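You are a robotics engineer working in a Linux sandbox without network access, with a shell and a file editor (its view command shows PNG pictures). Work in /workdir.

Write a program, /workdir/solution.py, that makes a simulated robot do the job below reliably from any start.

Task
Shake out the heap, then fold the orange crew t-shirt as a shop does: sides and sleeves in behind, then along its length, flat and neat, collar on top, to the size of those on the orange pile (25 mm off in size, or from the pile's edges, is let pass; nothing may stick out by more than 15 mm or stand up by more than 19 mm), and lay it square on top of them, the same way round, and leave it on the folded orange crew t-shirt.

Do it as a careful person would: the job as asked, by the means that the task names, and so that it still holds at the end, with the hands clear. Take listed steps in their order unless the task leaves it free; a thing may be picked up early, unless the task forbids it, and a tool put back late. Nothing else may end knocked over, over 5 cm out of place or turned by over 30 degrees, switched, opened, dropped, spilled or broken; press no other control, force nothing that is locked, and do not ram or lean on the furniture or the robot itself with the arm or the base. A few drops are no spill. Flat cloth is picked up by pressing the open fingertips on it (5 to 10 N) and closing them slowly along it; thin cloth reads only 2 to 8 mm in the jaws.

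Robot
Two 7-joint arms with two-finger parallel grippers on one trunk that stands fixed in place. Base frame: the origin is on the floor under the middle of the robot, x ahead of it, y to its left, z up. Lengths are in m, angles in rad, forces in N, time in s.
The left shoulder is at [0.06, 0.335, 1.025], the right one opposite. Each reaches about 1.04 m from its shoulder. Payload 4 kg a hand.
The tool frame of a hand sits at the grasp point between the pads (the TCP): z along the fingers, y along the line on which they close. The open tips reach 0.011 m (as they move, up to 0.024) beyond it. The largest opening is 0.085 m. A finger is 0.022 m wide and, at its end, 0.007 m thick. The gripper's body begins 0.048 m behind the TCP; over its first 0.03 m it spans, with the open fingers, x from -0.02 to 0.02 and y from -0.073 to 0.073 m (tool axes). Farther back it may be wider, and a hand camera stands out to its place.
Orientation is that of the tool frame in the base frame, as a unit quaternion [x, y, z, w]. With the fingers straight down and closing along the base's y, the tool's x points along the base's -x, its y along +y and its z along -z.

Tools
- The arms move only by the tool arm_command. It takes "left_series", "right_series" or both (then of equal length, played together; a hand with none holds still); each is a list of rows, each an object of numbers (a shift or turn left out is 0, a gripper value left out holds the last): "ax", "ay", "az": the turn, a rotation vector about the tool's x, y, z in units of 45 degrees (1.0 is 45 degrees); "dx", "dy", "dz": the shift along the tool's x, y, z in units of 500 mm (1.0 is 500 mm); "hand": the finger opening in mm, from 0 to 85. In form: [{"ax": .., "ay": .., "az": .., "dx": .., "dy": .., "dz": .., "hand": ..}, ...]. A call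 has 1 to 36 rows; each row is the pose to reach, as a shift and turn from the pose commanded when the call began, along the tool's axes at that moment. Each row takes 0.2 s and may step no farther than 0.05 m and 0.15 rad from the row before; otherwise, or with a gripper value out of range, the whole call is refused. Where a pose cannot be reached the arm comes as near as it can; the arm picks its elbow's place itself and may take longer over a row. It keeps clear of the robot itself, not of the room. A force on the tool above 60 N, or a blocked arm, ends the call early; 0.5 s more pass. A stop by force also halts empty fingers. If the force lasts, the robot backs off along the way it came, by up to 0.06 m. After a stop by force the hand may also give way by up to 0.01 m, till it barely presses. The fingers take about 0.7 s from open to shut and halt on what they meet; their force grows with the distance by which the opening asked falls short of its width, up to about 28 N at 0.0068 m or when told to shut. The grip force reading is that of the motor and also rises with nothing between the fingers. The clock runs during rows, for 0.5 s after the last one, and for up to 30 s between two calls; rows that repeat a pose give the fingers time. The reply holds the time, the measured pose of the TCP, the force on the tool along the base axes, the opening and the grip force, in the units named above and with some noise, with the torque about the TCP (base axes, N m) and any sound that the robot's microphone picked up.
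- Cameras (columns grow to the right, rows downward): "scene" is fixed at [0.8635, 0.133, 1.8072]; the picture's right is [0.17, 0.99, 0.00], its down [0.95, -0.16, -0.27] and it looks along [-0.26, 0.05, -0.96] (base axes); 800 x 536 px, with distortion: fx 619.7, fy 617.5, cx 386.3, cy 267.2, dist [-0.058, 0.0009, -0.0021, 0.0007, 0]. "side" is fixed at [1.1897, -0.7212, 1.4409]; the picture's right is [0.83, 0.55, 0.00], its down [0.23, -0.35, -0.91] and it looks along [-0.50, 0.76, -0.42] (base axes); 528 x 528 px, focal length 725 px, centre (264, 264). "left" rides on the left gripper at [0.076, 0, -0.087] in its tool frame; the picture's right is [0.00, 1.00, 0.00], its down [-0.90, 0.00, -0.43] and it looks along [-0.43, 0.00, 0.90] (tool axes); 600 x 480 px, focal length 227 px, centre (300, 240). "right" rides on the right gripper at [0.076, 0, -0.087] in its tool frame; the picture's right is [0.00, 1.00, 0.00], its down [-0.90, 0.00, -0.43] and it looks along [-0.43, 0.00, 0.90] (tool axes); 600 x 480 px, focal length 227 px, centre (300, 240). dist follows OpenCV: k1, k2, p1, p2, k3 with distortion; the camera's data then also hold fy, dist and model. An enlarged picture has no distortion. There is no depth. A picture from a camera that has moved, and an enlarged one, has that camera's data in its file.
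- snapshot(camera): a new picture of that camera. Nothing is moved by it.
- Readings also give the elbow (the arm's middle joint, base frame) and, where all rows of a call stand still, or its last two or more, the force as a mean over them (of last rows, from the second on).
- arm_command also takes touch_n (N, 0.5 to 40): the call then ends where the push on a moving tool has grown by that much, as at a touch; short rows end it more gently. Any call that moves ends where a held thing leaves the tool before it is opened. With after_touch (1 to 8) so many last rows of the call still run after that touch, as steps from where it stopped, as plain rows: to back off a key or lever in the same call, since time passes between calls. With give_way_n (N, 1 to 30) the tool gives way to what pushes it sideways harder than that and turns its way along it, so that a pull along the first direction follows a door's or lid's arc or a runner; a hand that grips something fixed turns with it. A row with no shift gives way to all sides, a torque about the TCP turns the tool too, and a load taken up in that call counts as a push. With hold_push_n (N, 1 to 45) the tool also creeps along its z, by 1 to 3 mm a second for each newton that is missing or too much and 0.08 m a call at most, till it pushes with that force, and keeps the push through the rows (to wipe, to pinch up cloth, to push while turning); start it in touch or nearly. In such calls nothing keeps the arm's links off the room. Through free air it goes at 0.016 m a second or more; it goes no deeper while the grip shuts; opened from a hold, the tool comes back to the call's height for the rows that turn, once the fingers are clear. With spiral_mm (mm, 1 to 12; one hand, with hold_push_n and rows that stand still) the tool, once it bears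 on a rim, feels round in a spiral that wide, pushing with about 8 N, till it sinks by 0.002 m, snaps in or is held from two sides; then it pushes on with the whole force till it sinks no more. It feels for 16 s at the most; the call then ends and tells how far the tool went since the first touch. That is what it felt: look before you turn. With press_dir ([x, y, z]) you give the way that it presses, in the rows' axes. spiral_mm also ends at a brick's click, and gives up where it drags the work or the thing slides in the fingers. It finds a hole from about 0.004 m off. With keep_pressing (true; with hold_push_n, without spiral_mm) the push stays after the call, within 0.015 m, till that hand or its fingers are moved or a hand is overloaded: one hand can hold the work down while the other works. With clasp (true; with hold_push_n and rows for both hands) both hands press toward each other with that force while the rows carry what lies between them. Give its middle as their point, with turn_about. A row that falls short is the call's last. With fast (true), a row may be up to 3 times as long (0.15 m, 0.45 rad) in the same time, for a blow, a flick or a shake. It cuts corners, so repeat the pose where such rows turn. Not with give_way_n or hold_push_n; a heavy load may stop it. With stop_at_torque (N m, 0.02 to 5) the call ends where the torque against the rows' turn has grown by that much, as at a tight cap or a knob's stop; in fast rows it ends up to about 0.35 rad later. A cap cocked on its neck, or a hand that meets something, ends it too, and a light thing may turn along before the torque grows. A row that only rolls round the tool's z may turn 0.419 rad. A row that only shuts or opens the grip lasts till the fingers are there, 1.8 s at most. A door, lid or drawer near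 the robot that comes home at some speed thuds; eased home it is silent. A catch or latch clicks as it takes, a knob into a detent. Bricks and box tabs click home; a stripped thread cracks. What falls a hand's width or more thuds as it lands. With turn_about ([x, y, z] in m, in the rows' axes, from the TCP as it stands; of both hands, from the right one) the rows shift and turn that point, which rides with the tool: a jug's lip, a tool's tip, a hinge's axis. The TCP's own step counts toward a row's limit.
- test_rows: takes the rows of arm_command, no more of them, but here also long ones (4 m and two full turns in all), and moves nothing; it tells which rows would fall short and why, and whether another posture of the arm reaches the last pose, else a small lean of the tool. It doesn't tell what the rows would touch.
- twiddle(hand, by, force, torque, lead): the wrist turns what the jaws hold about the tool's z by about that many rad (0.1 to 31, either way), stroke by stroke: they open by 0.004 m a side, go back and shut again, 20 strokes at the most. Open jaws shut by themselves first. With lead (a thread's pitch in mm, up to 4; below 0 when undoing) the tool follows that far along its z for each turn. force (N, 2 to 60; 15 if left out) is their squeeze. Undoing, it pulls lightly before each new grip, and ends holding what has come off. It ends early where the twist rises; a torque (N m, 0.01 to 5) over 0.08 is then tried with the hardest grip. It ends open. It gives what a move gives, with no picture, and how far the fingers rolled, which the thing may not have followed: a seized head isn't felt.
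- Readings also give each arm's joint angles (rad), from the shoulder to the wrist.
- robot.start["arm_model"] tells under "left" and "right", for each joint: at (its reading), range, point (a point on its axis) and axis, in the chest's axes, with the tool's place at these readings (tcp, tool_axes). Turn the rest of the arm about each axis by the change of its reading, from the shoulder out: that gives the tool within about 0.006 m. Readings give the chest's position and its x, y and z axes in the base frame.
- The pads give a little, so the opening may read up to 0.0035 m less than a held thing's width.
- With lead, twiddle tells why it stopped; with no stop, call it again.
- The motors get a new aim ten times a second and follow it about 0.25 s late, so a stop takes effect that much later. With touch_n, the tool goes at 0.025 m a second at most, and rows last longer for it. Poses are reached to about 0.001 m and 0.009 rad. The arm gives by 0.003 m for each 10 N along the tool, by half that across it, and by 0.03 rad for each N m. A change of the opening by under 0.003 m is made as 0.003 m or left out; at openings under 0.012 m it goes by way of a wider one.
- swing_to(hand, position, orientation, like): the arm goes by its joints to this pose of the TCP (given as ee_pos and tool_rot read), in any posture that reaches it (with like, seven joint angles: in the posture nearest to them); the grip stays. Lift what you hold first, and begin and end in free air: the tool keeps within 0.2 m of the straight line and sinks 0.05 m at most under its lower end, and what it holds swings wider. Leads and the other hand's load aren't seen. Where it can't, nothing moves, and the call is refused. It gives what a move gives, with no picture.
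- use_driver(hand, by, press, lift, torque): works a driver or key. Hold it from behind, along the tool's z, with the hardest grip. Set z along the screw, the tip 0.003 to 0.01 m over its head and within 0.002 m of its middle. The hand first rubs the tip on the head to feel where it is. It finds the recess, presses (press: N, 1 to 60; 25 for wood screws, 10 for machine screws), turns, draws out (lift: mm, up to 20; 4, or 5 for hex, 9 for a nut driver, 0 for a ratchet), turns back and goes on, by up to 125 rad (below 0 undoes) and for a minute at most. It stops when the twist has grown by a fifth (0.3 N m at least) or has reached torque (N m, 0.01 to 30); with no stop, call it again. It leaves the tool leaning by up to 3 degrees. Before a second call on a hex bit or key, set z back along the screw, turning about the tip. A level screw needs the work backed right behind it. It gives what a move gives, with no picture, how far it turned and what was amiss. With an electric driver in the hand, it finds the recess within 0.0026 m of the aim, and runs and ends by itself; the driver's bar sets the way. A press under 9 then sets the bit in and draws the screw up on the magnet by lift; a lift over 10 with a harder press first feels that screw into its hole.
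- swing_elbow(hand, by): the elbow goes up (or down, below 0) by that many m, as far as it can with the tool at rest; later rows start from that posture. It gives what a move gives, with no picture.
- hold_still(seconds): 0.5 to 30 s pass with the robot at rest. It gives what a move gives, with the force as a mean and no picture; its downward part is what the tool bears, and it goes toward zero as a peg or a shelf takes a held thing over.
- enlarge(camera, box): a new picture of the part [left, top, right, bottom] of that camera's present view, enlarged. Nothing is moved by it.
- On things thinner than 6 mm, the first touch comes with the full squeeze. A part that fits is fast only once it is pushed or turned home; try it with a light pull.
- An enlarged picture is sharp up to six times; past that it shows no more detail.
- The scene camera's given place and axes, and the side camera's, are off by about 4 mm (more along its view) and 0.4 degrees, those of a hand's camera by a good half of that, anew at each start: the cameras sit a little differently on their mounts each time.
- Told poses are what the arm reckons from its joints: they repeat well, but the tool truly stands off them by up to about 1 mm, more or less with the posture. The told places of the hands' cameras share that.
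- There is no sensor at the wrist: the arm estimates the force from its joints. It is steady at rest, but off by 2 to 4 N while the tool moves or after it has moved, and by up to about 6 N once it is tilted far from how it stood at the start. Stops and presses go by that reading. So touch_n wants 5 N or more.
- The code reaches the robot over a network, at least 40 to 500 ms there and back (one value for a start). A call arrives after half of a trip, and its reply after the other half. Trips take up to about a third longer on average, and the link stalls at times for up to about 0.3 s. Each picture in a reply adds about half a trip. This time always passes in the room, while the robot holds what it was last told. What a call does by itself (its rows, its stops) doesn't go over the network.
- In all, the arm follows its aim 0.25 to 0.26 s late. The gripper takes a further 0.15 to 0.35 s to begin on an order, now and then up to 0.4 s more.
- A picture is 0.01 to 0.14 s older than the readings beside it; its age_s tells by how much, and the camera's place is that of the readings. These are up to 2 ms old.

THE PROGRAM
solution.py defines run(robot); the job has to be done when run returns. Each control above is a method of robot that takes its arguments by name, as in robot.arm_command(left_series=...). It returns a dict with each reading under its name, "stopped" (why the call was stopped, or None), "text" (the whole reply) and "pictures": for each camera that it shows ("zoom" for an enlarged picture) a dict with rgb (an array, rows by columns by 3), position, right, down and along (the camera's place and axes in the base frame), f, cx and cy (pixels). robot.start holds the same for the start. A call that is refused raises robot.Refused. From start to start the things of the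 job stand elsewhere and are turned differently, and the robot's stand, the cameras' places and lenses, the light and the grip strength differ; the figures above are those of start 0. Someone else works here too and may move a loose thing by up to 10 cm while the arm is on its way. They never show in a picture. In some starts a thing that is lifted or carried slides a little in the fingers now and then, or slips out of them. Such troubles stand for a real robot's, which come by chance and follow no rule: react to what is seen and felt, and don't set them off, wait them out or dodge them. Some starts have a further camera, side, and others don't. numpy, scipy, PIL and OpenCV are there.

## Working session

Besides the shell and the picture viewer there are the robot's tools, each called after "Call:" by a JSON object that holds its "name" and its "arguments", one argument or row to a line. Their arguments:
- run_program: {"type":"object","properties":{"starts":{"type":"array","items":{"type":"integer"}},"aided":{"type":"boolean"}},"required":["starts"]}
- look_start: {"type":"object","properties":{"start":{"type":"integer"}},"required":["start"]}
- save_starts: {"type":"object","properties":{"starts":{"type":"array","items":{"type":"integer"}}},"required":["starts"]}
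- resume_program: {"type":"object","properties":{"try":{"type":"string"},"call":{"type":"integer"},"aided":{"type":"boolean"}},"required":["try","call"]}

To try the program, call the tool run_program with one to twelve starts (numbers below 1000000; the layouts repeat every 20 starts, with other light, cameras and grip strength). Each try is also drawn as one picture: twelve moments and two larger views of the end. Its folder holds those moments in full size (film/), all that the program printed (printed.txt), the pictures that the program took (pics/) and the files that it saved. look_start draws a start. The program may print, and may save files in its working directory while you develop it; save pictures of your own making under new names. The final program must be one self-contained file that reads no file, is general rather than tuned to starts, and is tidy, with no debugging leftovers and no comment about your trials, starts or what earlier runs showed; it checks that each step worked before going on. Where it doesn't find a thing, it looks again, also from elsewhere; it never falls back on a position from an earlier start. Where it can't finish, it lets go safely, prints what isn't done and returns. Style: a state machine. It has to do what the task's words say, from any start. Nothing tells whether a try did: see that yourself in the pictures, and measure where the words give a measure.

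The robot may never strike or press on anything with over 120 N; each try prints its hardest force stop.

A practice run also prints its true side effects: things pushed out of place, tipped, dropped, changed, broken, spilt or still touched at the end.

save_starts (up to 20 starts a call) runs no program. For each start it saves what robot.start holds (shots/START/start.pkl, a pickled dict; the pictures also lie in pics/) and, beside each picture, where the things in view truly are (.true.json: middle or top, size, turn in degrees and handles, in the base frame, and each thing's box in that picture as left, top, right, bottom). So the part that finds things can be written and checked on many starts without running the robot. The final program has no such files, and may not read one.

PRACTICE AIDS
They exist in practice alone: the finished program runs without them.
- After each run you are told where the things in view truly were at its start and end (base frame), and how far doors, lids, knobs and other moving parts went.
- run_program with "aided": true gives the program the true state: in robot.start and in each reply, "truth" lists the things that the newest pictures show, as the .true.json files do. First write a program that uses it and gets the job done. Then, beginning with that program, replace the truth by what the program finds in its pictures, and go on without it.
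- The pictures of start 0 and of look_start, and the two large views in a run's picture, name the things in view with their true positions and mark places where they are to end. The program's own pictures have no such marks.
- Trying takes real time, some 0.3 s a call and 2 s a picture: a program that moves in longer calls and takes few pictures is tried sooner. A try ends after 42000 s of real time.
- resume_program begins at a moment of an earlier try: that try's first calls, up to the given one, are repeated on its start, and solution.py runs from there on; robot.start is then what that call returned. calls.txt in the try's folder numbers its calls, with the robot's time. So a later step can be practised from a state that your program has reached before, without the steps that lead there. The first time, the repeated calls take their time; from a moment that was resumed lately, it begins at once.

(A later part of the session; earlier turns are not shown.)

```bash
cd /workdir && cat dev/mock.py; ls runs; ls runs/012* | head -30; ls dev
```

```text
"""kinematic mock with a synthetic scene whose shirt follows the stages"""
import pickle,sys,numpy as np,os,glob,json,cv2,time
sys.path.insert(0,'/workdir/dev'); from kin import *
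ns={}; exec(compile(open('/workdir/solution.py').read(),'solution.py','exec'),ns)
class Refused(Exception): pass
rng=np.random.default_rng(0); RES=0.002; O=np.array([-0.3,-1.2])
def px(P): return np.round((np.asarray(P)-O)[:,::-1]/RES).astype(np.int32)
noise=cv2.GaussianBlur(rng.normal(size=(1100,1300)).astype(np.float32),(0,0),2)[...,None]*40
def lay(poly,col,im):
    m=np.zeros(im.shape[:2],np.uint8); cv2.fillPoly(m,[px(poly)],1); im[m>0]=(np.array(col)+noise*0.7)[m>0]
def body(c,l=1,r=1):
    half=lambda w:[(0,.23),(.41,.23),(.54,.29),(.61,.2),(.67,.08),(.655,0)] if w else [(0,.146),(.648,.146),(.67,.08),(.655,0)]
    return [(c[0]-u,c[1]+v) for u,v in half(l)]+[(c[0]-u,c[1]-v) for u,v in half(r)[::-1]]
class R:
    Refused=Refused
    def __init__(s,k):
        s.start=pickle.load(open(f'/workdir/shots/{k}/start.pkl','rb')); s.st=dict(s.start); s.t=0; s.rec=[]
        s.arm={h:Arm(s.start['arm_model'][h]) for h in ('left','right')}; t=[]
        for f in glob.glob(f'/workdir/shots/{k}/pics/*.true.json'):
            j=json.load(open(f)); t+=[x for x in (j if isinstance(j,list) else j['things']) if x['name']=='orange pile']
        s.start['truth']=t[:1]; s.P=t[0]; s.flip=k%20 in(1,4,12); s.lays=0; s.stage='heap'; s.shut=set()
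        a=np.linspace(0,6.28,30); sg=-1 if s.flip else 1
        s.poly=np.array([0.65,0])+(0.11+0.04*(np.cos(a-4.0)>0.95))[:,None]*np.c_[np.cos(a),np.sin(a)]*sg; s.placed=False
    def tag(s):
        import traceback; return '/'.join(f.name for f in traceback.extract_stack() if f.name in('pick','trail','span','hang_by_sleeves','spread','fold_side','fold_length','carry','carry_c','inspect','take_off','put_down','look','grasp','release'))
    def tip(s,h): return np.array(s.st[h+'_ee_pos'])+0.024*Rot.from_quat(s.st[h+'_tool_rot']).apply([0,0,1])
    def follow(s,kw):
        import traceback; w=[f.name for f in traceback.extract_stack()]; l,r=s.tip('left'),s.tip('right'); m=(l+r)/2
        if 'trail' in w and 'grasp' not in w: s.placed=False; s.poly=[(0.62,0.03),(0.72,-0.2),(0.7,-0.45),(0.55,-0.45),(0.54,-0.2)] if s.st['right_finger_gap']<0.01 else [(0.62,-0.2),(0.72,0.0),(0.7,0.2),(0.55,0.2),(0.54,0.0)]
        if 'lay_toward_robot' in w:
            s.poly=[l[:2],(0.86,m[1]+0.14),(0.8,m[1]+0.02),r[:2]] if 'span' in w else [l[:2],(0.56,m[1]+.23),(0.93,m[1]+.23),(0.93,m[1]-.23),(0.56,m[1]-.23),r[:2]]
        elif 'draw' in w: s.c=(m[0]+0.017,m[1]); s.poly=body(s.c); s.folds=0
        if 'fold_side' in w and 'release' in w: s.folds+=1; s.poly=body(s.c,0,s.folds==1)
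        if 'fold_length_a' in w and 'grasp' not in w and 'look' not in w and 'pair' not in w:
            s.poly=[(0.41,s.c[1]+.146),(0.85,s.c[1]+.146),(0.85,s.c[1]-.146),(0.41,s.c[1]-.146)]
        if 'fold_length' in w and 'release' in w:
            y=s.c[1]; s.poly=[(0.51,y+.146),(0.848,y+.146),(0.87,y+.08),(0.855,y),(0.87,y-.08),(0.848,y-.146),(0.51,y-.146)] if 'fold_length_a' in w else [(0.73,y+.146),(0.39,y+.146),(0.365,y+.08),(0.38,y),(0.365,y-.08),(0.39,y-.146),(0.73,y-.146)]
        if ('carry' in w or 'carry_c' in w) and 'release' in w: s.placed=True
    def render(s,h,zoom=1):
        r=Rot.from_quat(s.st[h+'_tool_rot']); p=dict(position=np.array(s.st[h+'_ee_pos'])+r.apply([0.076,0,-0.087]),right=r.apply([0,1,0]),down=r.apply([-0.903,0,-0.43]),along=r.apply([-0.43,0,0.903]),f=227.,cx=300.,cy=240.)
        u,v=np.meshgrid(np.arange(600),np.arange(480)); d=p['along']+((u-300)/227)[...,None]*p['right']+((v-240)/227)[...,None]*p['down']
        def plane(im,z):
            t=(z-p['position'][2])/np.minimum(d[...,2],-1e-3); q=((p['position']+d*t[...,None])[...,:2]-O)/RES
            return cv2.remap(im,q[...,1].astype(np.float32),q[...,0].astype(np.float32),cv2.INTER_LINEAR)
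        im=np.full((1100,1300,3),100,np.float32); lay([(.4,-.46),(1.22,-.46),(1.22,.78),(.4,.78)],(100,140,190),im)
        if not s.placed: lay(s.poly,(225,140,60),im)
        out=plane(im,0.74); a=np.radians(s.P['yaw']+90); U=np.array([np.cos(a),np.sin(a)]); V=np.array([-U[1],U[0]]); c=np.array(s.P['top'][:2])
        im=np.zeros((1100,1300,3),np.float32); lay([c+x*U+y*V for x,y in [(-.186,.143),(.164,.143),(.186,.08),(.17,0),(.186,-.08),(.164,-.143),(-.186,-.143)]],(225,140,60),im)
        lay([c+x*U+y*V for x,y in [(-.04,.04),(.04,.04),(.04,-.04),(-.04,-.04)]],(235,235,235),im)
        for z in (0.75,0.77,0.787+0.02*s.placed):
            o=plane(im,z); m=o[...,0]>150; out[m]=o[m]
        p['rgb']=np.clip(out,0,255).astype(np.uint8); return p
    def upd(s,h):
        a=s.arm[h]; p,Rm,_,P=a.fk(a.q); s.st[h+'_ee_pos']=p.tolist(); s.st[h+'_tool_rot']=Rot.from_matrix(Rm).as_quat().tolist(); s.st[h+'_joint angles']=a.q.tolist(); s.st[h+'_elbow']=P[3].tolist()
    def links(s,h):
        a=s.arm[h]; p,Rm,_,P=a.fk(a.q); t=np.linspace(0,1,7)[:,None]
        return np.vstack([P[3]+(P[5]-P[3])*t,P[5]+(p-P[5])*t,p+Rm@[0.076,0,-0.087]])
    def arm_command(s,fast=False,**kw):
        text='a: b'; hs=[h for h in ('left','right') if h+'_series' in kw]; n=len(kw[hs[0]+'_series']); assert 1<=n<=36 and all(len(kw[h+'_series'])==n for h in hs)
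        z={h:(np.array(s.st[h+'_ee_pos']),Rot.from_quat(s.st[h+'_tool_rot'])) for h in hs}; prev=dict(z); stop=None; near=9
        for i in range(n):
            dur=0.2; short=False
            for h in hs:
                x=kw[h+'_series'][i]; a=s.arm[h]; (p0,r0),(p,r)=z[h],prev[h]
                q=p0+r0.apply([x['dx']*.5,x['dy']*.5,x['dz']*.5]); u=r0*Rot.from_rotvec(np.array([x['ax'],x['ay'],x['az']])*np.pi/4); k=3 if fast else 1
                assert np.linalg.norm(q-p)<=0.05*k and (r.inv()*u).magnitude()<=0.15*k
                assert not(fast and 'hold_push_n' in kw)
                q0=a.q.copy()
                for f in (0.5,1): a.q,ep,er=a.ik(p+(q-p)*f,(r*Rot.from_rotvec((r.inv()*u).as_rotvec()*f)).as_matrix())
                dur=max(dur,np.abs(a.q-q0).max()/1.1); prev[h]=q,u; s.upd(h)
                if ep>0.005 or er>0.03: text+='\n%s out of reach row %d %.3f %.2f'%(h,i+1,ep,er); short=True
                if 'hand' in x:
                    assert 0<=x['hand']<=85; s.st[h+'_finger_gap']=max(x['hand']/1000,0.003)
            s.rec.append((s.tag(),[(np.round(s.st[h+'_ee_pos'],4).tolist() if h not in hs else prev[h][0].round(4).tolist(),np.round(s.st[h+'_tool_rot'] if h not in hs else prev[h][1].as_quat(),4).tolist()) for h in ('left','right')])); s.t+=dur; A,B=s.links('left'),s.links('right'); near=min(near,np.linalg.norm(A[:,None]-B,axis=2).min())
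            if 'touch_n' in kw and len(hs)==2:
                import traceback; w=[f.name for f in traceback.extract_stack()]
                if np.linalg.norm(s.tip('left')-s.tip('right'))>(0.79 if 'span' in w else 0.69 if 'hang_by_sleeves' in w else 0.425): stop='stopped in row %d: changed by as much as was asked'%(i+1); text+='\n'+stop; break
            if short: break
        if near<0.16: text+='\nARMS NEAR %.3f'%near
        s.t+=0.7+2*('hold_push_n' in kw); s.st['time']=round(s.t,1); s.st['text']=text; s.st['stopped']=stop; s.follow(kw)
        return dict(s.st)
    def swing_to(s,hand,position,orientation,like):
        a=s.arm[hand]; a.q,_,_=a.ik(np.array(position),Rot.from_quat(orientation).as_matrix(),np.array(like,float),80); s.upd(hand); s.t+=7.5; s.st['time']=round(s.t,1); s.st['text']='a: b'; s.st['stopped']=None; return dict(s.st)
    def snapshot(s,camera): s.t+=0.25; return {'pictures':{camera:s.render(camera) if camera in s.arm else None}}
    def enlarge(s,camera,box):
        p=s.render(camera); p['rgb']=p['rgb'][box[1]:box[3],box[0]:box[2]].copy(); p['cx']-=box[0]; p['cy']-=box[1]; return {'pictures':{'zoom':p}}
for k in map(int,sys.argv[1:]):
    os.makedirs(f'/tmp/m/{k}',exist_ok=True); os.chdir(f'/tmp/m/{k}')
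    if os.path.exists('log.txt'): os.remove('log.txt')
    r=R(k); ns['run'](r); pickle.dump(r.rec,open('rec.pkl','wb')); L=open('log.txt').read() if os.path.exists('log.txt') else ''; print(k,round(r.t),'s; shortfalls',L.count('out of reach'),'near',L.count('ARMS NEAR'),'swings',L.count('swing'))
002_start0
003_start1
003_start2
003_start3
003_start4
003_start7
003_start8
004_start0
004_start1
004_start11
004_start12
004_start13
004_start15
004_start2
004_start4
004_start6
004_start7
004_start8
004_start9
005_start0
005_start1
005_start4
005_start8
006_start0
006_start1
006_start12
006_start8
007_start0
007_start1
007_start11
007_start12
007_start13
007_start15
007_start2
007_start4
007_start6
007_start7
007_start8
007_start9
009_start0
010_start1000
010_start1021
010_start1042
010_start1063
010_start1084
010_start1105
010_start1128
010_start1149
010_start1172
010_start1195
010_start1216
010_start1238
011_start2000
011_start2024
011_start2056
011_start2067
011_start2088
011_start2113
011_start2129
011_start2154
011_start2175
011_start2182
011_start2210
011_start2237
012_start3001
012_start3023
012_start3045
012_start3060
012_start3075
012_start3086
012_start3111
012_start3127
012_start3152
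012_start3178
012_start3199
012_start3202
runs/012_start3001:
calls.txt
film
film.png
log.txt
pics
printed.txt
solution.py

runs/012_start3023:
calls.txt
film
film.png
log.txt
pics
printed.txt
solution.py

runs/012_start3045:
calls.txt
film
film.png
log.txt
pics
printed.txt
solution.py

runs/012_start3060:
calls.txt
film
base.py
build.sh
cam.py
colstat.py
e1.py
e2.py
e3.py
e4.py
e5.py
fin2.py
final.py
hmap.py
insp.py
keys.py
kin.py
ktrace.py
lev.py
lg.sh
lib.py
lj.sh
mock.py
mock0.py
montage.py
old
ov10.py
ov8.py
ov9.py
ov_log.py
pk.py
regress.py
replay.py
sh.sh
sol_b8.py
stress.py
t1.py
t2.py
t3.py
tops.py
tv.py
```

```bash
cd /workdir && grep -n -A200 "STATE fold_length" runs/012_start3060/log.txt | grep -v "^[0-9]*-     J" | cut -c1-260 | head -90
```

```text
219:== STATE fold_length
220-   spot left [0.99, 0.011] deeper 0.0 open 0.038 goal [-0.491, -0.014] key dist [0.08, 0.189, 0.585, 0.554, 0.62]
221-   spot right [0.998, -0.237] deeper 0.0 open 0.038 goal [-0.491, -0.014] key dist [0.178, 0.064, 0.545, 0.57, 0.618]
222-#78 fold_length/fold_length/grasp/grasp[6] t 182.5 wall 5704 L [0.935, 0.027, 0.825] 37.4 0.0 [1.4, 1.8, -0.1] R [0.945, -0.238, 0.832] 38.5 0.2 [1.0, 0.3, 1.2]
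224-     K [[1.025, -0.061, 0.753], [1.018, -0.176, 0.769], [0.453, -0.22, 0.754], [0.446, -0.093, 0.752], [0.388, -0.137, 0.712]] 0.51 0.78
225-   snapshot left call 79 fold_length/grasp/grasp/picture
226-   snapshot right call 80 fold_length/grasp/grasp/picture
227-#81 fold_length/fold_length/grasp/grasp[4] t 185.2 wall 5743 L [0.995, 0.006, 0.752] 37.4 0.6 [2.6, 2.9, 3.5] R [1.0, -0.239, 0.75] 38.5 0.0 [2.1, 0.0, 3.5]
229-     K [[1.026, -0.062, 0.753], [1.018, -0.175, 0.769], [0.453, -0.22, 0.754], [0.446, -0.093, 0.751], [0.388, -0.137, 0.712]] 0.51 0.78
230-#82 fold_length/grasp/grasp/pinch[6] t 187.8 wall 5858 L [0.997, -0.011, 0.753] 2.9 42.6 [-0.5, 2.2, 7.8] R [1.0, -0.223, 0.75] 3.2 42.9 [0.4, -0.8, 7.4]
232-     K [[1.031, -0.065, 0.753], [1.021, -0.174, 0.767], [0.455, -0.22, 0.754], [0.449, -0.092, 0.752], [0.386, -0.136, 0.713]] 0.5 0.78
233-#83 fold_length/grasp/grasp/pinch[1] t 189.6 wall 5951 L [0.996, -0.01, 0.769] 2.9 42.8 [0.7, 2.4, 0.6] R [0.998, -0.224, 0.763] 3.2 42.5 [1.2, -0.2, -0.7]
235-     K [[1.031, -0.063, 0.753], [1.019, -0.178, 0.767], [0.455, -0.22, 0.754], [0.449, -0.093, 0.751], [0.386, -0.136, 0.713]] 0.5 0.786
236-   level 0.739
237-   snapshot left call 84 fold_length/fold_length/grasp
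238-   snapshot right call 85 fold_length/fold_length/grasp
239-#86 fold_length/fold_length[15] t 195.3 wall 6361 L [0.506, -0.025, 0.781] 2.9 42.8 [1.5, 1.8, 0.1] R [0.508, -0.236, 0.786] 3.2 43.3 [1.2, 1.1, 0.3]
241-     K [[0.552, -0.073, 0.777], [0.537, -0.187, 0.784], [0.446, -0.22, 0.753], [0.439, -0.093, 0.753], [0.386, -0.137, 0.708]] 0.27 0.801
242-#87 fold_length/fold_length/look/release[9] t 200.1 wall 6562 L [0.491, 0.141, 1.29] 85.3 0.0 [1.7, 0.5, -0.1] R [0.489, -0.199, 1.29] 85.3 0.0 [0.0, 0.8, -0.8]
244-     K [[0.547, -0.073, 0.78], [0.534, -0.187, 0.783], [0.446, -0.22, 0.753], [0.439, -0.093, 0.753], [0.386, -0.137, 0.708]] 0.27 0.795
245-#88 fold_length/fold_length/look/swing[0] t 204.4 wall 6576 L [0.49, 0.14, 1.29] 85.3 0.0 [1.5, 0.6, 0.7] R [0.49, -0.199, 1.29] 85.3 0.1 [0.3, -0.4, -0.7]
247-     K [[0.547, -0.073, 0.78], [0.534, -0.187, 0.783], [0.446, -0.22, 0.753], [0.439, -0.093, 0.753], [0.386, -0.137, 0.708]] 0.27 0.795
248-#89 fold_length/fold_length/look/swing[0] t 207.6 wall 6587 L [0.49, 0.14, 1.29] 85.3 0.1 [1.2, 1.7, 0.2] R [0.49, -0.2, 1.29] 85.3 0.0 [0.9, 0.6, -0.9]
250-     K [[0.547, -0.073, 0.78], [0.534, -0.187, 0.783], [0.446, -0.22, 0.753], [0.439, -0.093, 0.753], [0.386, -0.137, 0.708]] 0.27 0.795
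251-   snapshot left call 90 fold_length/fold_length/look/picture
252-   snapshot right call 91 fold_length/fold_length/look/picture
253-   packet [0.356, -0.135] 1.8 0.347 0.274
254-   enlarge right call 92 fold_length
255-== STATE carry
256-#93 carry/<genexpr>/over_pile[4] t 211.5 wall 6608 L [0.626, 0.419, 1.163] 85.3 0.0 [0.4, -0.1, -0.2] R [0.491, -0.2, 1.29] 85.3 0.0 [0.1, 0.0, 0.1]
258-     K [[0.547, -0.073, 0.78], [0.534, -0.187, 0.783], [0.446, -0.22, 0.753], [0.439, -0.093, 0.753], [0.386, -0.137, 0.708]] 0.27 0.795
259-   enlarge left call 94 carry/<genexpr>/over_pile
260-   spot left [0.682, -0.019] deeper 0.0 open 0.05 goal 0.105 key dist [0.145, 0.224, 0.31, 0.254, 0.319]
261-   spot right [0.692, -0.229] deeper 0.0 open 0.05 goal -0.105 key dist [0.213, 0.164, 0.246, 0.287, 0.32]
262-#95 carry/grasp/grasp[6] t 215.1 wall 6623 L [0.681, -0.02, 0.85] 50.4 0.0 [-0.4, 0.1, 1.8] R [0.69, -0.228, 0.849] 50.4 0.0 [1.6, 0.0, 1.0]
264-     K [[0.547, -0.073, 0.78], [0.534, -0.187, 0.783], [0.446, -0.22, 0.753], [0.439, -0.093, 0.753], [0.386, -0.137, 0.708]] 0.27 0.795
265-   snapshot left call 96 carry/grasp/grasp/picture
266-   snapshot right call 97 carry/grasp/grasp/picture
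267-#98 carry/grasp/grasp[4] t 217.5 wall 6671 L [0.681, -0.019, 0.746] 50.4 0.7 [0.5, 0.4, 7.0] R [0.694, -0.23, 0.744] 50.8 0.5 [-0.9, 0.5, 6.6]
269-     K [[0.548, -0.073, 0.78], [0.535, -0.187, 0.783], [0.446, -0.22, 0.753], [0.439, -0.093, 0.753], [0.386, -0.137, 0.708]] 0.26 0.795
270-#99 carry/grasp/grasp/pinch[3] t 220.6 wall 6903 L [0.682, -0.021, 0.75] 4.7 43.6 [1.8, -2.0, 8.7] R [0.696, -0.23, 0.748] 7.2 42.9 [2.6, 0.1, 9.3]
272-     K [[0.566, -0.077, 0.775], [0.552, -0.185, 0.782], [0.458, -0.223, 0.753], [0.448, -0.091, 0.753], [0.383, -0.137, 0.716]] 0.26 0.8
273-#100 carry/grasp/grasp/pinch[1] t 222.4 wall 7031 L [0.68, -0.017, 0.764] 4.7 43.0 [1.0, -0.1, 0.6] R [0.693, -0.23, 0.763] 6.5 42.9 [-0.1, 1.7, -0.7]
275-     K [[0.566, -0.077, 0.775], [0.552, -0.185, 0.782], [0.458, -0.222, 0.753], [0.447, -0.091, 0.753], [0.383, -0.137, 0.716]] 0.26 0.8
276-   level 0.739
277-#101 carry[12] t 225.6 wall 7233 L [0.552, -0.017, 1.197] 4.7 42.8 [2.4, -1.3, 0.0] R [0.563, -0.227, 1.197] 6.5 42.8 [1.2, 2.0, -2.3]
279-     K [[0.526, -0.016, 0.914], [0.533, -0.207, 0.914], [0.542, -0.207, 0.934], [0.532, -0.072, 0.935], [0.554, -0.119, 0.851]] 0.07 1.221
280-   snapshot side call 102 carry
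281-== landing level 0.739 edge 0.402 lane -0.103 pile [0.718, 0.43] 14.4 0.355 0.286 top 0.783 want 0.373 0.296
282-#103 carry/lay_on_pile/lay_on_pile/through[13] t 230.3 wall 7472 L [0.658, 0.52, 1.194] 4.7 43.0 [1.5, 2.4, -1.6] R [0.708, 0.318, 1.2] 6.1 42.4 [0.2, 1.6, -2.4]
284-     K [[0.637, 0.551, 0.909], [0.69, 0.345, 0.919], [0.699, 0.352, 0.942], [0.657, 0.489, 0.927], [0.72, 0.41, 0.86]] 0.08 1.215
285-   snapshot side call 104 carry/lay_on_pile/lay_on_pile/through
286-#105 carry/lay_on_pile/lay_on_pile/through[14] t 235.4 wall 7727 L [0.702, 0.537, 0.934] 4.3 43.0 [1.6, 2.7, -1.5] R [0.754, 0.332, 0.931] 6.1 42.9 [0.9, 0.5, 0.6]
288-     K [[0.774, 0.599, 0.787], [0.818, 0.386, 0.791], [0.826, 0.395, 0.791], [0.769, 0.525, 0.789], [0.893, 0.464, 0.79]] 0.2 0.946
289-   snapshot side call 106 carry/lay_on_pile/lay_on_pile/through
290-#107 carry/lay_on_pile/lay_on_pile/through[7] t 238.0 wall 7884 L [0.538, 0.493, 0.804] 4.3 42.5 [3.0, 0.1, 2.0] R [0.591, 0.289, 0.805] 6.1 42.8 [3.4, 0.9, 2.9]
292-     K [[0.76, 0.6, 0.789], [0.817, 0.384, 0.796], [0.822, 0.392, 0.793], [0.767, 0.523, 0.789], [0.89, 0.467, 0.79]] 0.29 0.836
293-#108 carry/lay_on_pile/lay_on_pile/release[4] t 241.3 wall 8063 L [0.527, 0.492, 0.892] 44.3 0.1 [2.2, 0.7, 1.0] R [0.58, 0.289, 0.891] 44.6 0.0 [0.3, 0.7, -0.4]
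295-     K [[0.761, 0.596, 0.785], [0.817, 0.384, 0.795], [0.822, 0.393, 0.793], [0.767, 0.523, 0.789], [0.89, 0.467, 0.79]] 0.3 0.836
296-#109 carry/lay_on_pile/lay_on_pile[6] t 244.8 wall 8074 L [0.527, 0.491, 1.142] 85.3 0.0 [1.9, 0.7, -0.1] R [0.491, -0.199, 1.292] 85.0 0.1 [0.1, 0.3, 0.8]
298-     K [[0.761, 0.596, 0.785], [0.817, 0.384, 0.795], [0.822, 0.393, 0.793], [0.767, 0.523, 0.789], [0.89, 0.467, 0.79]] 0.3 0.836
299-== STATE inspect
300-#110 faults/view_pile_top/view_pile_top/over_pile[2] t 246.5 wall 8078 L [0.633, 0.479, 1.163] 85.3 0.0 [2.1, 0.2, 1.0] R [0.491, -0.199, 1.292] 85.0 0.0 [1.0, 0.1, -0.1]
302-     K [[0.761, 0.596, 0.785], [0.817, 0.384, 0.795], [0.822, 0.393, 0.793], [0.767, 0.523, 0.789], [0.89, 0.467, 0.79]] 0.3 0.836
303-   enlarge left call 111 faults/view_pile_top/view_pile_top/over_pile
304-#112 faults/view_pile_top/view_pile_top/over_pile[2] t 248.9 wall 8086 L [0.631, 0.38, 1.163] 85.3 0.1 [1.4, 0.7, 0.9] R [0.491, -0.199, 1.292] 85.0 0.0 [0.9, 0.6, -0.1]
306-     K [[0.761, 0.596, 0.785], [0.817, 0.384, 0.795], [0.822, 0.393, 0.793], [0.767, 0.523, 0.789], [0.89, 0.467, 0.79]] 0.3 0.836
307-   enlarge left call 113 faults/view_pile_top/view_pile_top/over_pile
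308-   TOP size [0.367, 0.317] lo [-0.181, -0.149] hi [0.186, 0.168] h [0.024, 0.028, 0.045]
309-   snapshot side call 114 inspect
310-   FINAL the shirt has a part that sticks out and has a part that stands up {'name': 'orange crew t-shirt', 'centre': [0.704, 0.429, 0.803], 'corners': [[0.911, 0.335, 0.807], [0.819, 0.611, 0.792], [0.526, 0.519, 0.802], [0.588, 0.255, 0.811]], 'top_z': 0
```

```bash
cd /workdir && for r in 3001 3023 3045 3060 3075 3086 3202; do echo == $r; grep -A400 "STATE carry" runs/012_start$r/log.txt | grep -E "^#" | grep -E "pinch|carry\[" | head -3 | cut -c1-200; grep -E "packet|TOP size" runs/012_start$r/log.txt | cut -c1-200; done
```

```text
== 3001
#110 carry/grasp/grasp/pinch[3] t 224.0 wall 7478 L [0.701, -0.033, 0.749] 6.5 37.7 [-2.3, -1.0, 8.0] R [0.679, -0.232, 0.748] 7.7 11.8 [-0.4, -1.8, 8.4]
#111 carry/grasp/grasp/pinch[1] t 225.6 wall 7568 L [0.7, -0.03, 0.764] 5.9 38.1 [-1.1, 0.0, -0.7] R [0.679, -0.232, 0.766] 7.7 10.9 [0.0, -0.7, -1.0]
#112 carry[12] t 228.6 wall 7718 L [0.57, -0.029, 1.196] 5.6 37.7 [-1.1, -0.5, -0.9] R [0.553, -0.234, 1.196] 7.7 10.9 [0.9, 0.7, -1.6]
   packet [0.364, -0.123] -1.7 0.347 0.274
   TOP size [0.375, 0.31] lo [-0.183, -0.143] hi [0.192, 0.167] h [0.03, 0.034, 0.048]
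== 3023
#99 carry/grasp/grasp/pinch[3] t 197.9 wall 6211 L [0.713, 0.027, 0.749] 7.2 33.9 [-2.1, -1.6, 10.4] R [0.707, -0.171, 0.748] 7.2 44.6 [0.1, 0.9, 9.4]
#100 carry/grasp/grasp/pinch[1] t 199.4 wall 6314 L [0.712, 0.029, 0.763] 6.7 32.1 [0.4, -2.3, 1.3] R [0.706, -0.171, 0.763] 7.2 45.0 [-1.4, 2.0, -1.6]
#101 carry[12] t 202.4 wall 6483 L [0.587, 0.028, 1.199] 6.7 32.6 [-0.5, -1.8, -0.8] R [0.58, -0.172, 1.199] 7.2 44.7 [1.0, 2.5, -1.0]
   packet [0.364, -0.069] -0.3 0.367 0.274
   TOP size [0.389, 0.293] lo [-0.191, -0.144] hi [0.198, 0.149] h [0.027, 0.031, 0.039]
== 3045
#99 carry/grasp/grasp/pinch[3] t 194.9 wall 6272 L [0.683, -0.022, 0.748] 7.6 22.2 [1.2, -1.5, 7.5] R [0.682, -0.219, 0.748] 7.6 21.7 [-1.7, 0.7, 9.9]
#100 carry/grasp/grasp/pinch[1] t 196.4 wall 6373 L [0.68, -0.02, 0.762] 7.3 21.9 [0.4, 0.0, -0.5] R [0.681, -0.221, 0.763] 7.6 21.7 [0.1, 3.5, -0.7]
#101 carry[13] t 199.7 wall 6558 L [0.545, -0.022, 1.197] 7.3 21.6 [-0.9, 0.4, -0.1] R [0.55, -0.222, 1.197] 7.6 21.7 [0.7, 1.6, 0.2]
   packet [0.365, -0.121] -0.6 0.334 0.278
   TOP size [0.375, 0.293] lo [-0.19, -0.147] hi [0.185, 0.146] h [0.031, 0.037, 0.052]
   TOP size [0.376, 0.293] lo [-0.19, -0.147] hi [0.185, 0.146] h [0.03, 0.036, 0.052]
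== 3060
#99 carry/grasp/grasp/pinch[3] t 220.6 wall 6903 L [0.682, -0.021, 0.75] 4.7 43.6 [1.8, -2.0, 8.7] R [0.696, -0.23, 0.748] 7.2 42.9 [2.6, 0.1, 9.3]
#100 carry/grasp/grasp/pinch[1] t 222.4 wall 7031 L [0.68, -0.017, 0.764] 4.7 43.0 [1.0, -0.1, 0.6] R [0.693, -0.23, 0.763] 6.5 42.9 [-0.1, 1.7, -0.7]
#101 carry[12] t 225.6 wall 7233 L [0.552, -0.017, 1.197] 4.7 42.8 [2.4, -1.3, 0.0] R [0.563, -0.227, 1.197] 6.5 42.8 [1.2, 2.0, -2.3]
   packet [0.356, -0.135] 1.8 0.347 0.274
   TOP size [0.367, 0.317] lo [-0.181, -0.149] hi [0.186, 0.168] h [0.024, 0.028, 0.045]
== 3075
#100 carry/grasp/grasp/pinch[3] t 205.6 wall 7082 L [0.673, 0.038, 0.747] 7.6 35.2 [-1.3, 1.0, 9.3] R [0.69, -0.173, 0.748] 6.5 35.0 [-3.0, 3.0, 9.9]
#101 carry/grasp/grasp/pinch[1] t 206.6 wall 7152 L [0.672, 0.041, 0.762] 7.2 34.7 [-0.7, 0.1, 0.2] R [0.688, -0.175, 0.762] 6.0 34.3 [-1.6, 2.9, -1.6]
#102 carry[13] t 209.8 wall 7337 L [0.548, 0.037, 1.194] 7.2 34.8 [-1.1, 1.6, -0.2] R [0.561, -0.174, 1.195] 6.0 34.8 [-1.1, 1.6, -4.1]
   packet [0.356, -0.078] 1.5 0.347 0.288
   TOP size [0.39, 0.312] lo [-0.206, -0.146] hi [0.183, 0.166] h [0.03, 0.034, 0.046]
== 3086
#99 carry/grasp/grasp/pinch[3] t 220.5 wall 7002 L [0.702, 0.01, 0.749] 7.2 11.0 [1.5, -0.1, 8.4] R [0.705, -0.195, 0.75] 7.6 21.6 [1.3, -0.4, 8.3]
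#100 carry/grasp/grasp/pinch[1] t 221.6 wall 7089 L [0.7, 0.012, 0.763] 6.1 8.0 [0.9, -0.7, -1.0] R [0.703, -0.196, 0.766] 6.8 21.7 [-1.1, 0.9, -0.8]
#101 carry[12] t 225.0 wall 7286 L [0.573, 0.013, 1.197] 4.7 21.9 [-0.4, -0.3, -0.9] R [0.578, -0.189, 1.197] 6.8 21.7 [0.1, -0.2, -0.6]
   packet [0.358, -0.093] 0.3 0.365 0.28
   TOP size [0.381, 0.311] lo [-0.18, -0.149] hi [0.201, 0.162] h [0.03, 0.036, 0.096]
== 3202
#112 carry/grasp/grasp/pinch[3] t 236.9 wall 8454 L [0.676, -0.032, 0.749] 9.2 28.6 [0.9, -0.4, 7.5] R [0.696, -0.247, 0.748] 7.1 28.6 [-1.3, 0.9, 9.9]
#113 carry/grasp/grasp/pinch[1] t 238.6 wall 8531 L [0.673, -0.031, 0.761] 8.8 29.1 [0.5, -0.6, -1.7] R [0.694, -0.248, 0.764] 6.9 29.1 [0.4, 1.2, 0.6]
#114 carry[13] t 241.8 wall 8658 L [0.547, -0.029, 1.196] 8.8 28.7 [-0.5, -2.1, -2.8] R [0.568, -0.247, 1.196] 6.9 29.1 [-0.6, 1.9, -2.1]
   packet [0.356, -0.153] 2.5 0.349 0.288
   TOP size [0.37, 0.305] lo [-0.193, -0.155] hi [0.177, 0.15] h [0.025, 0.031, 0.042]
```

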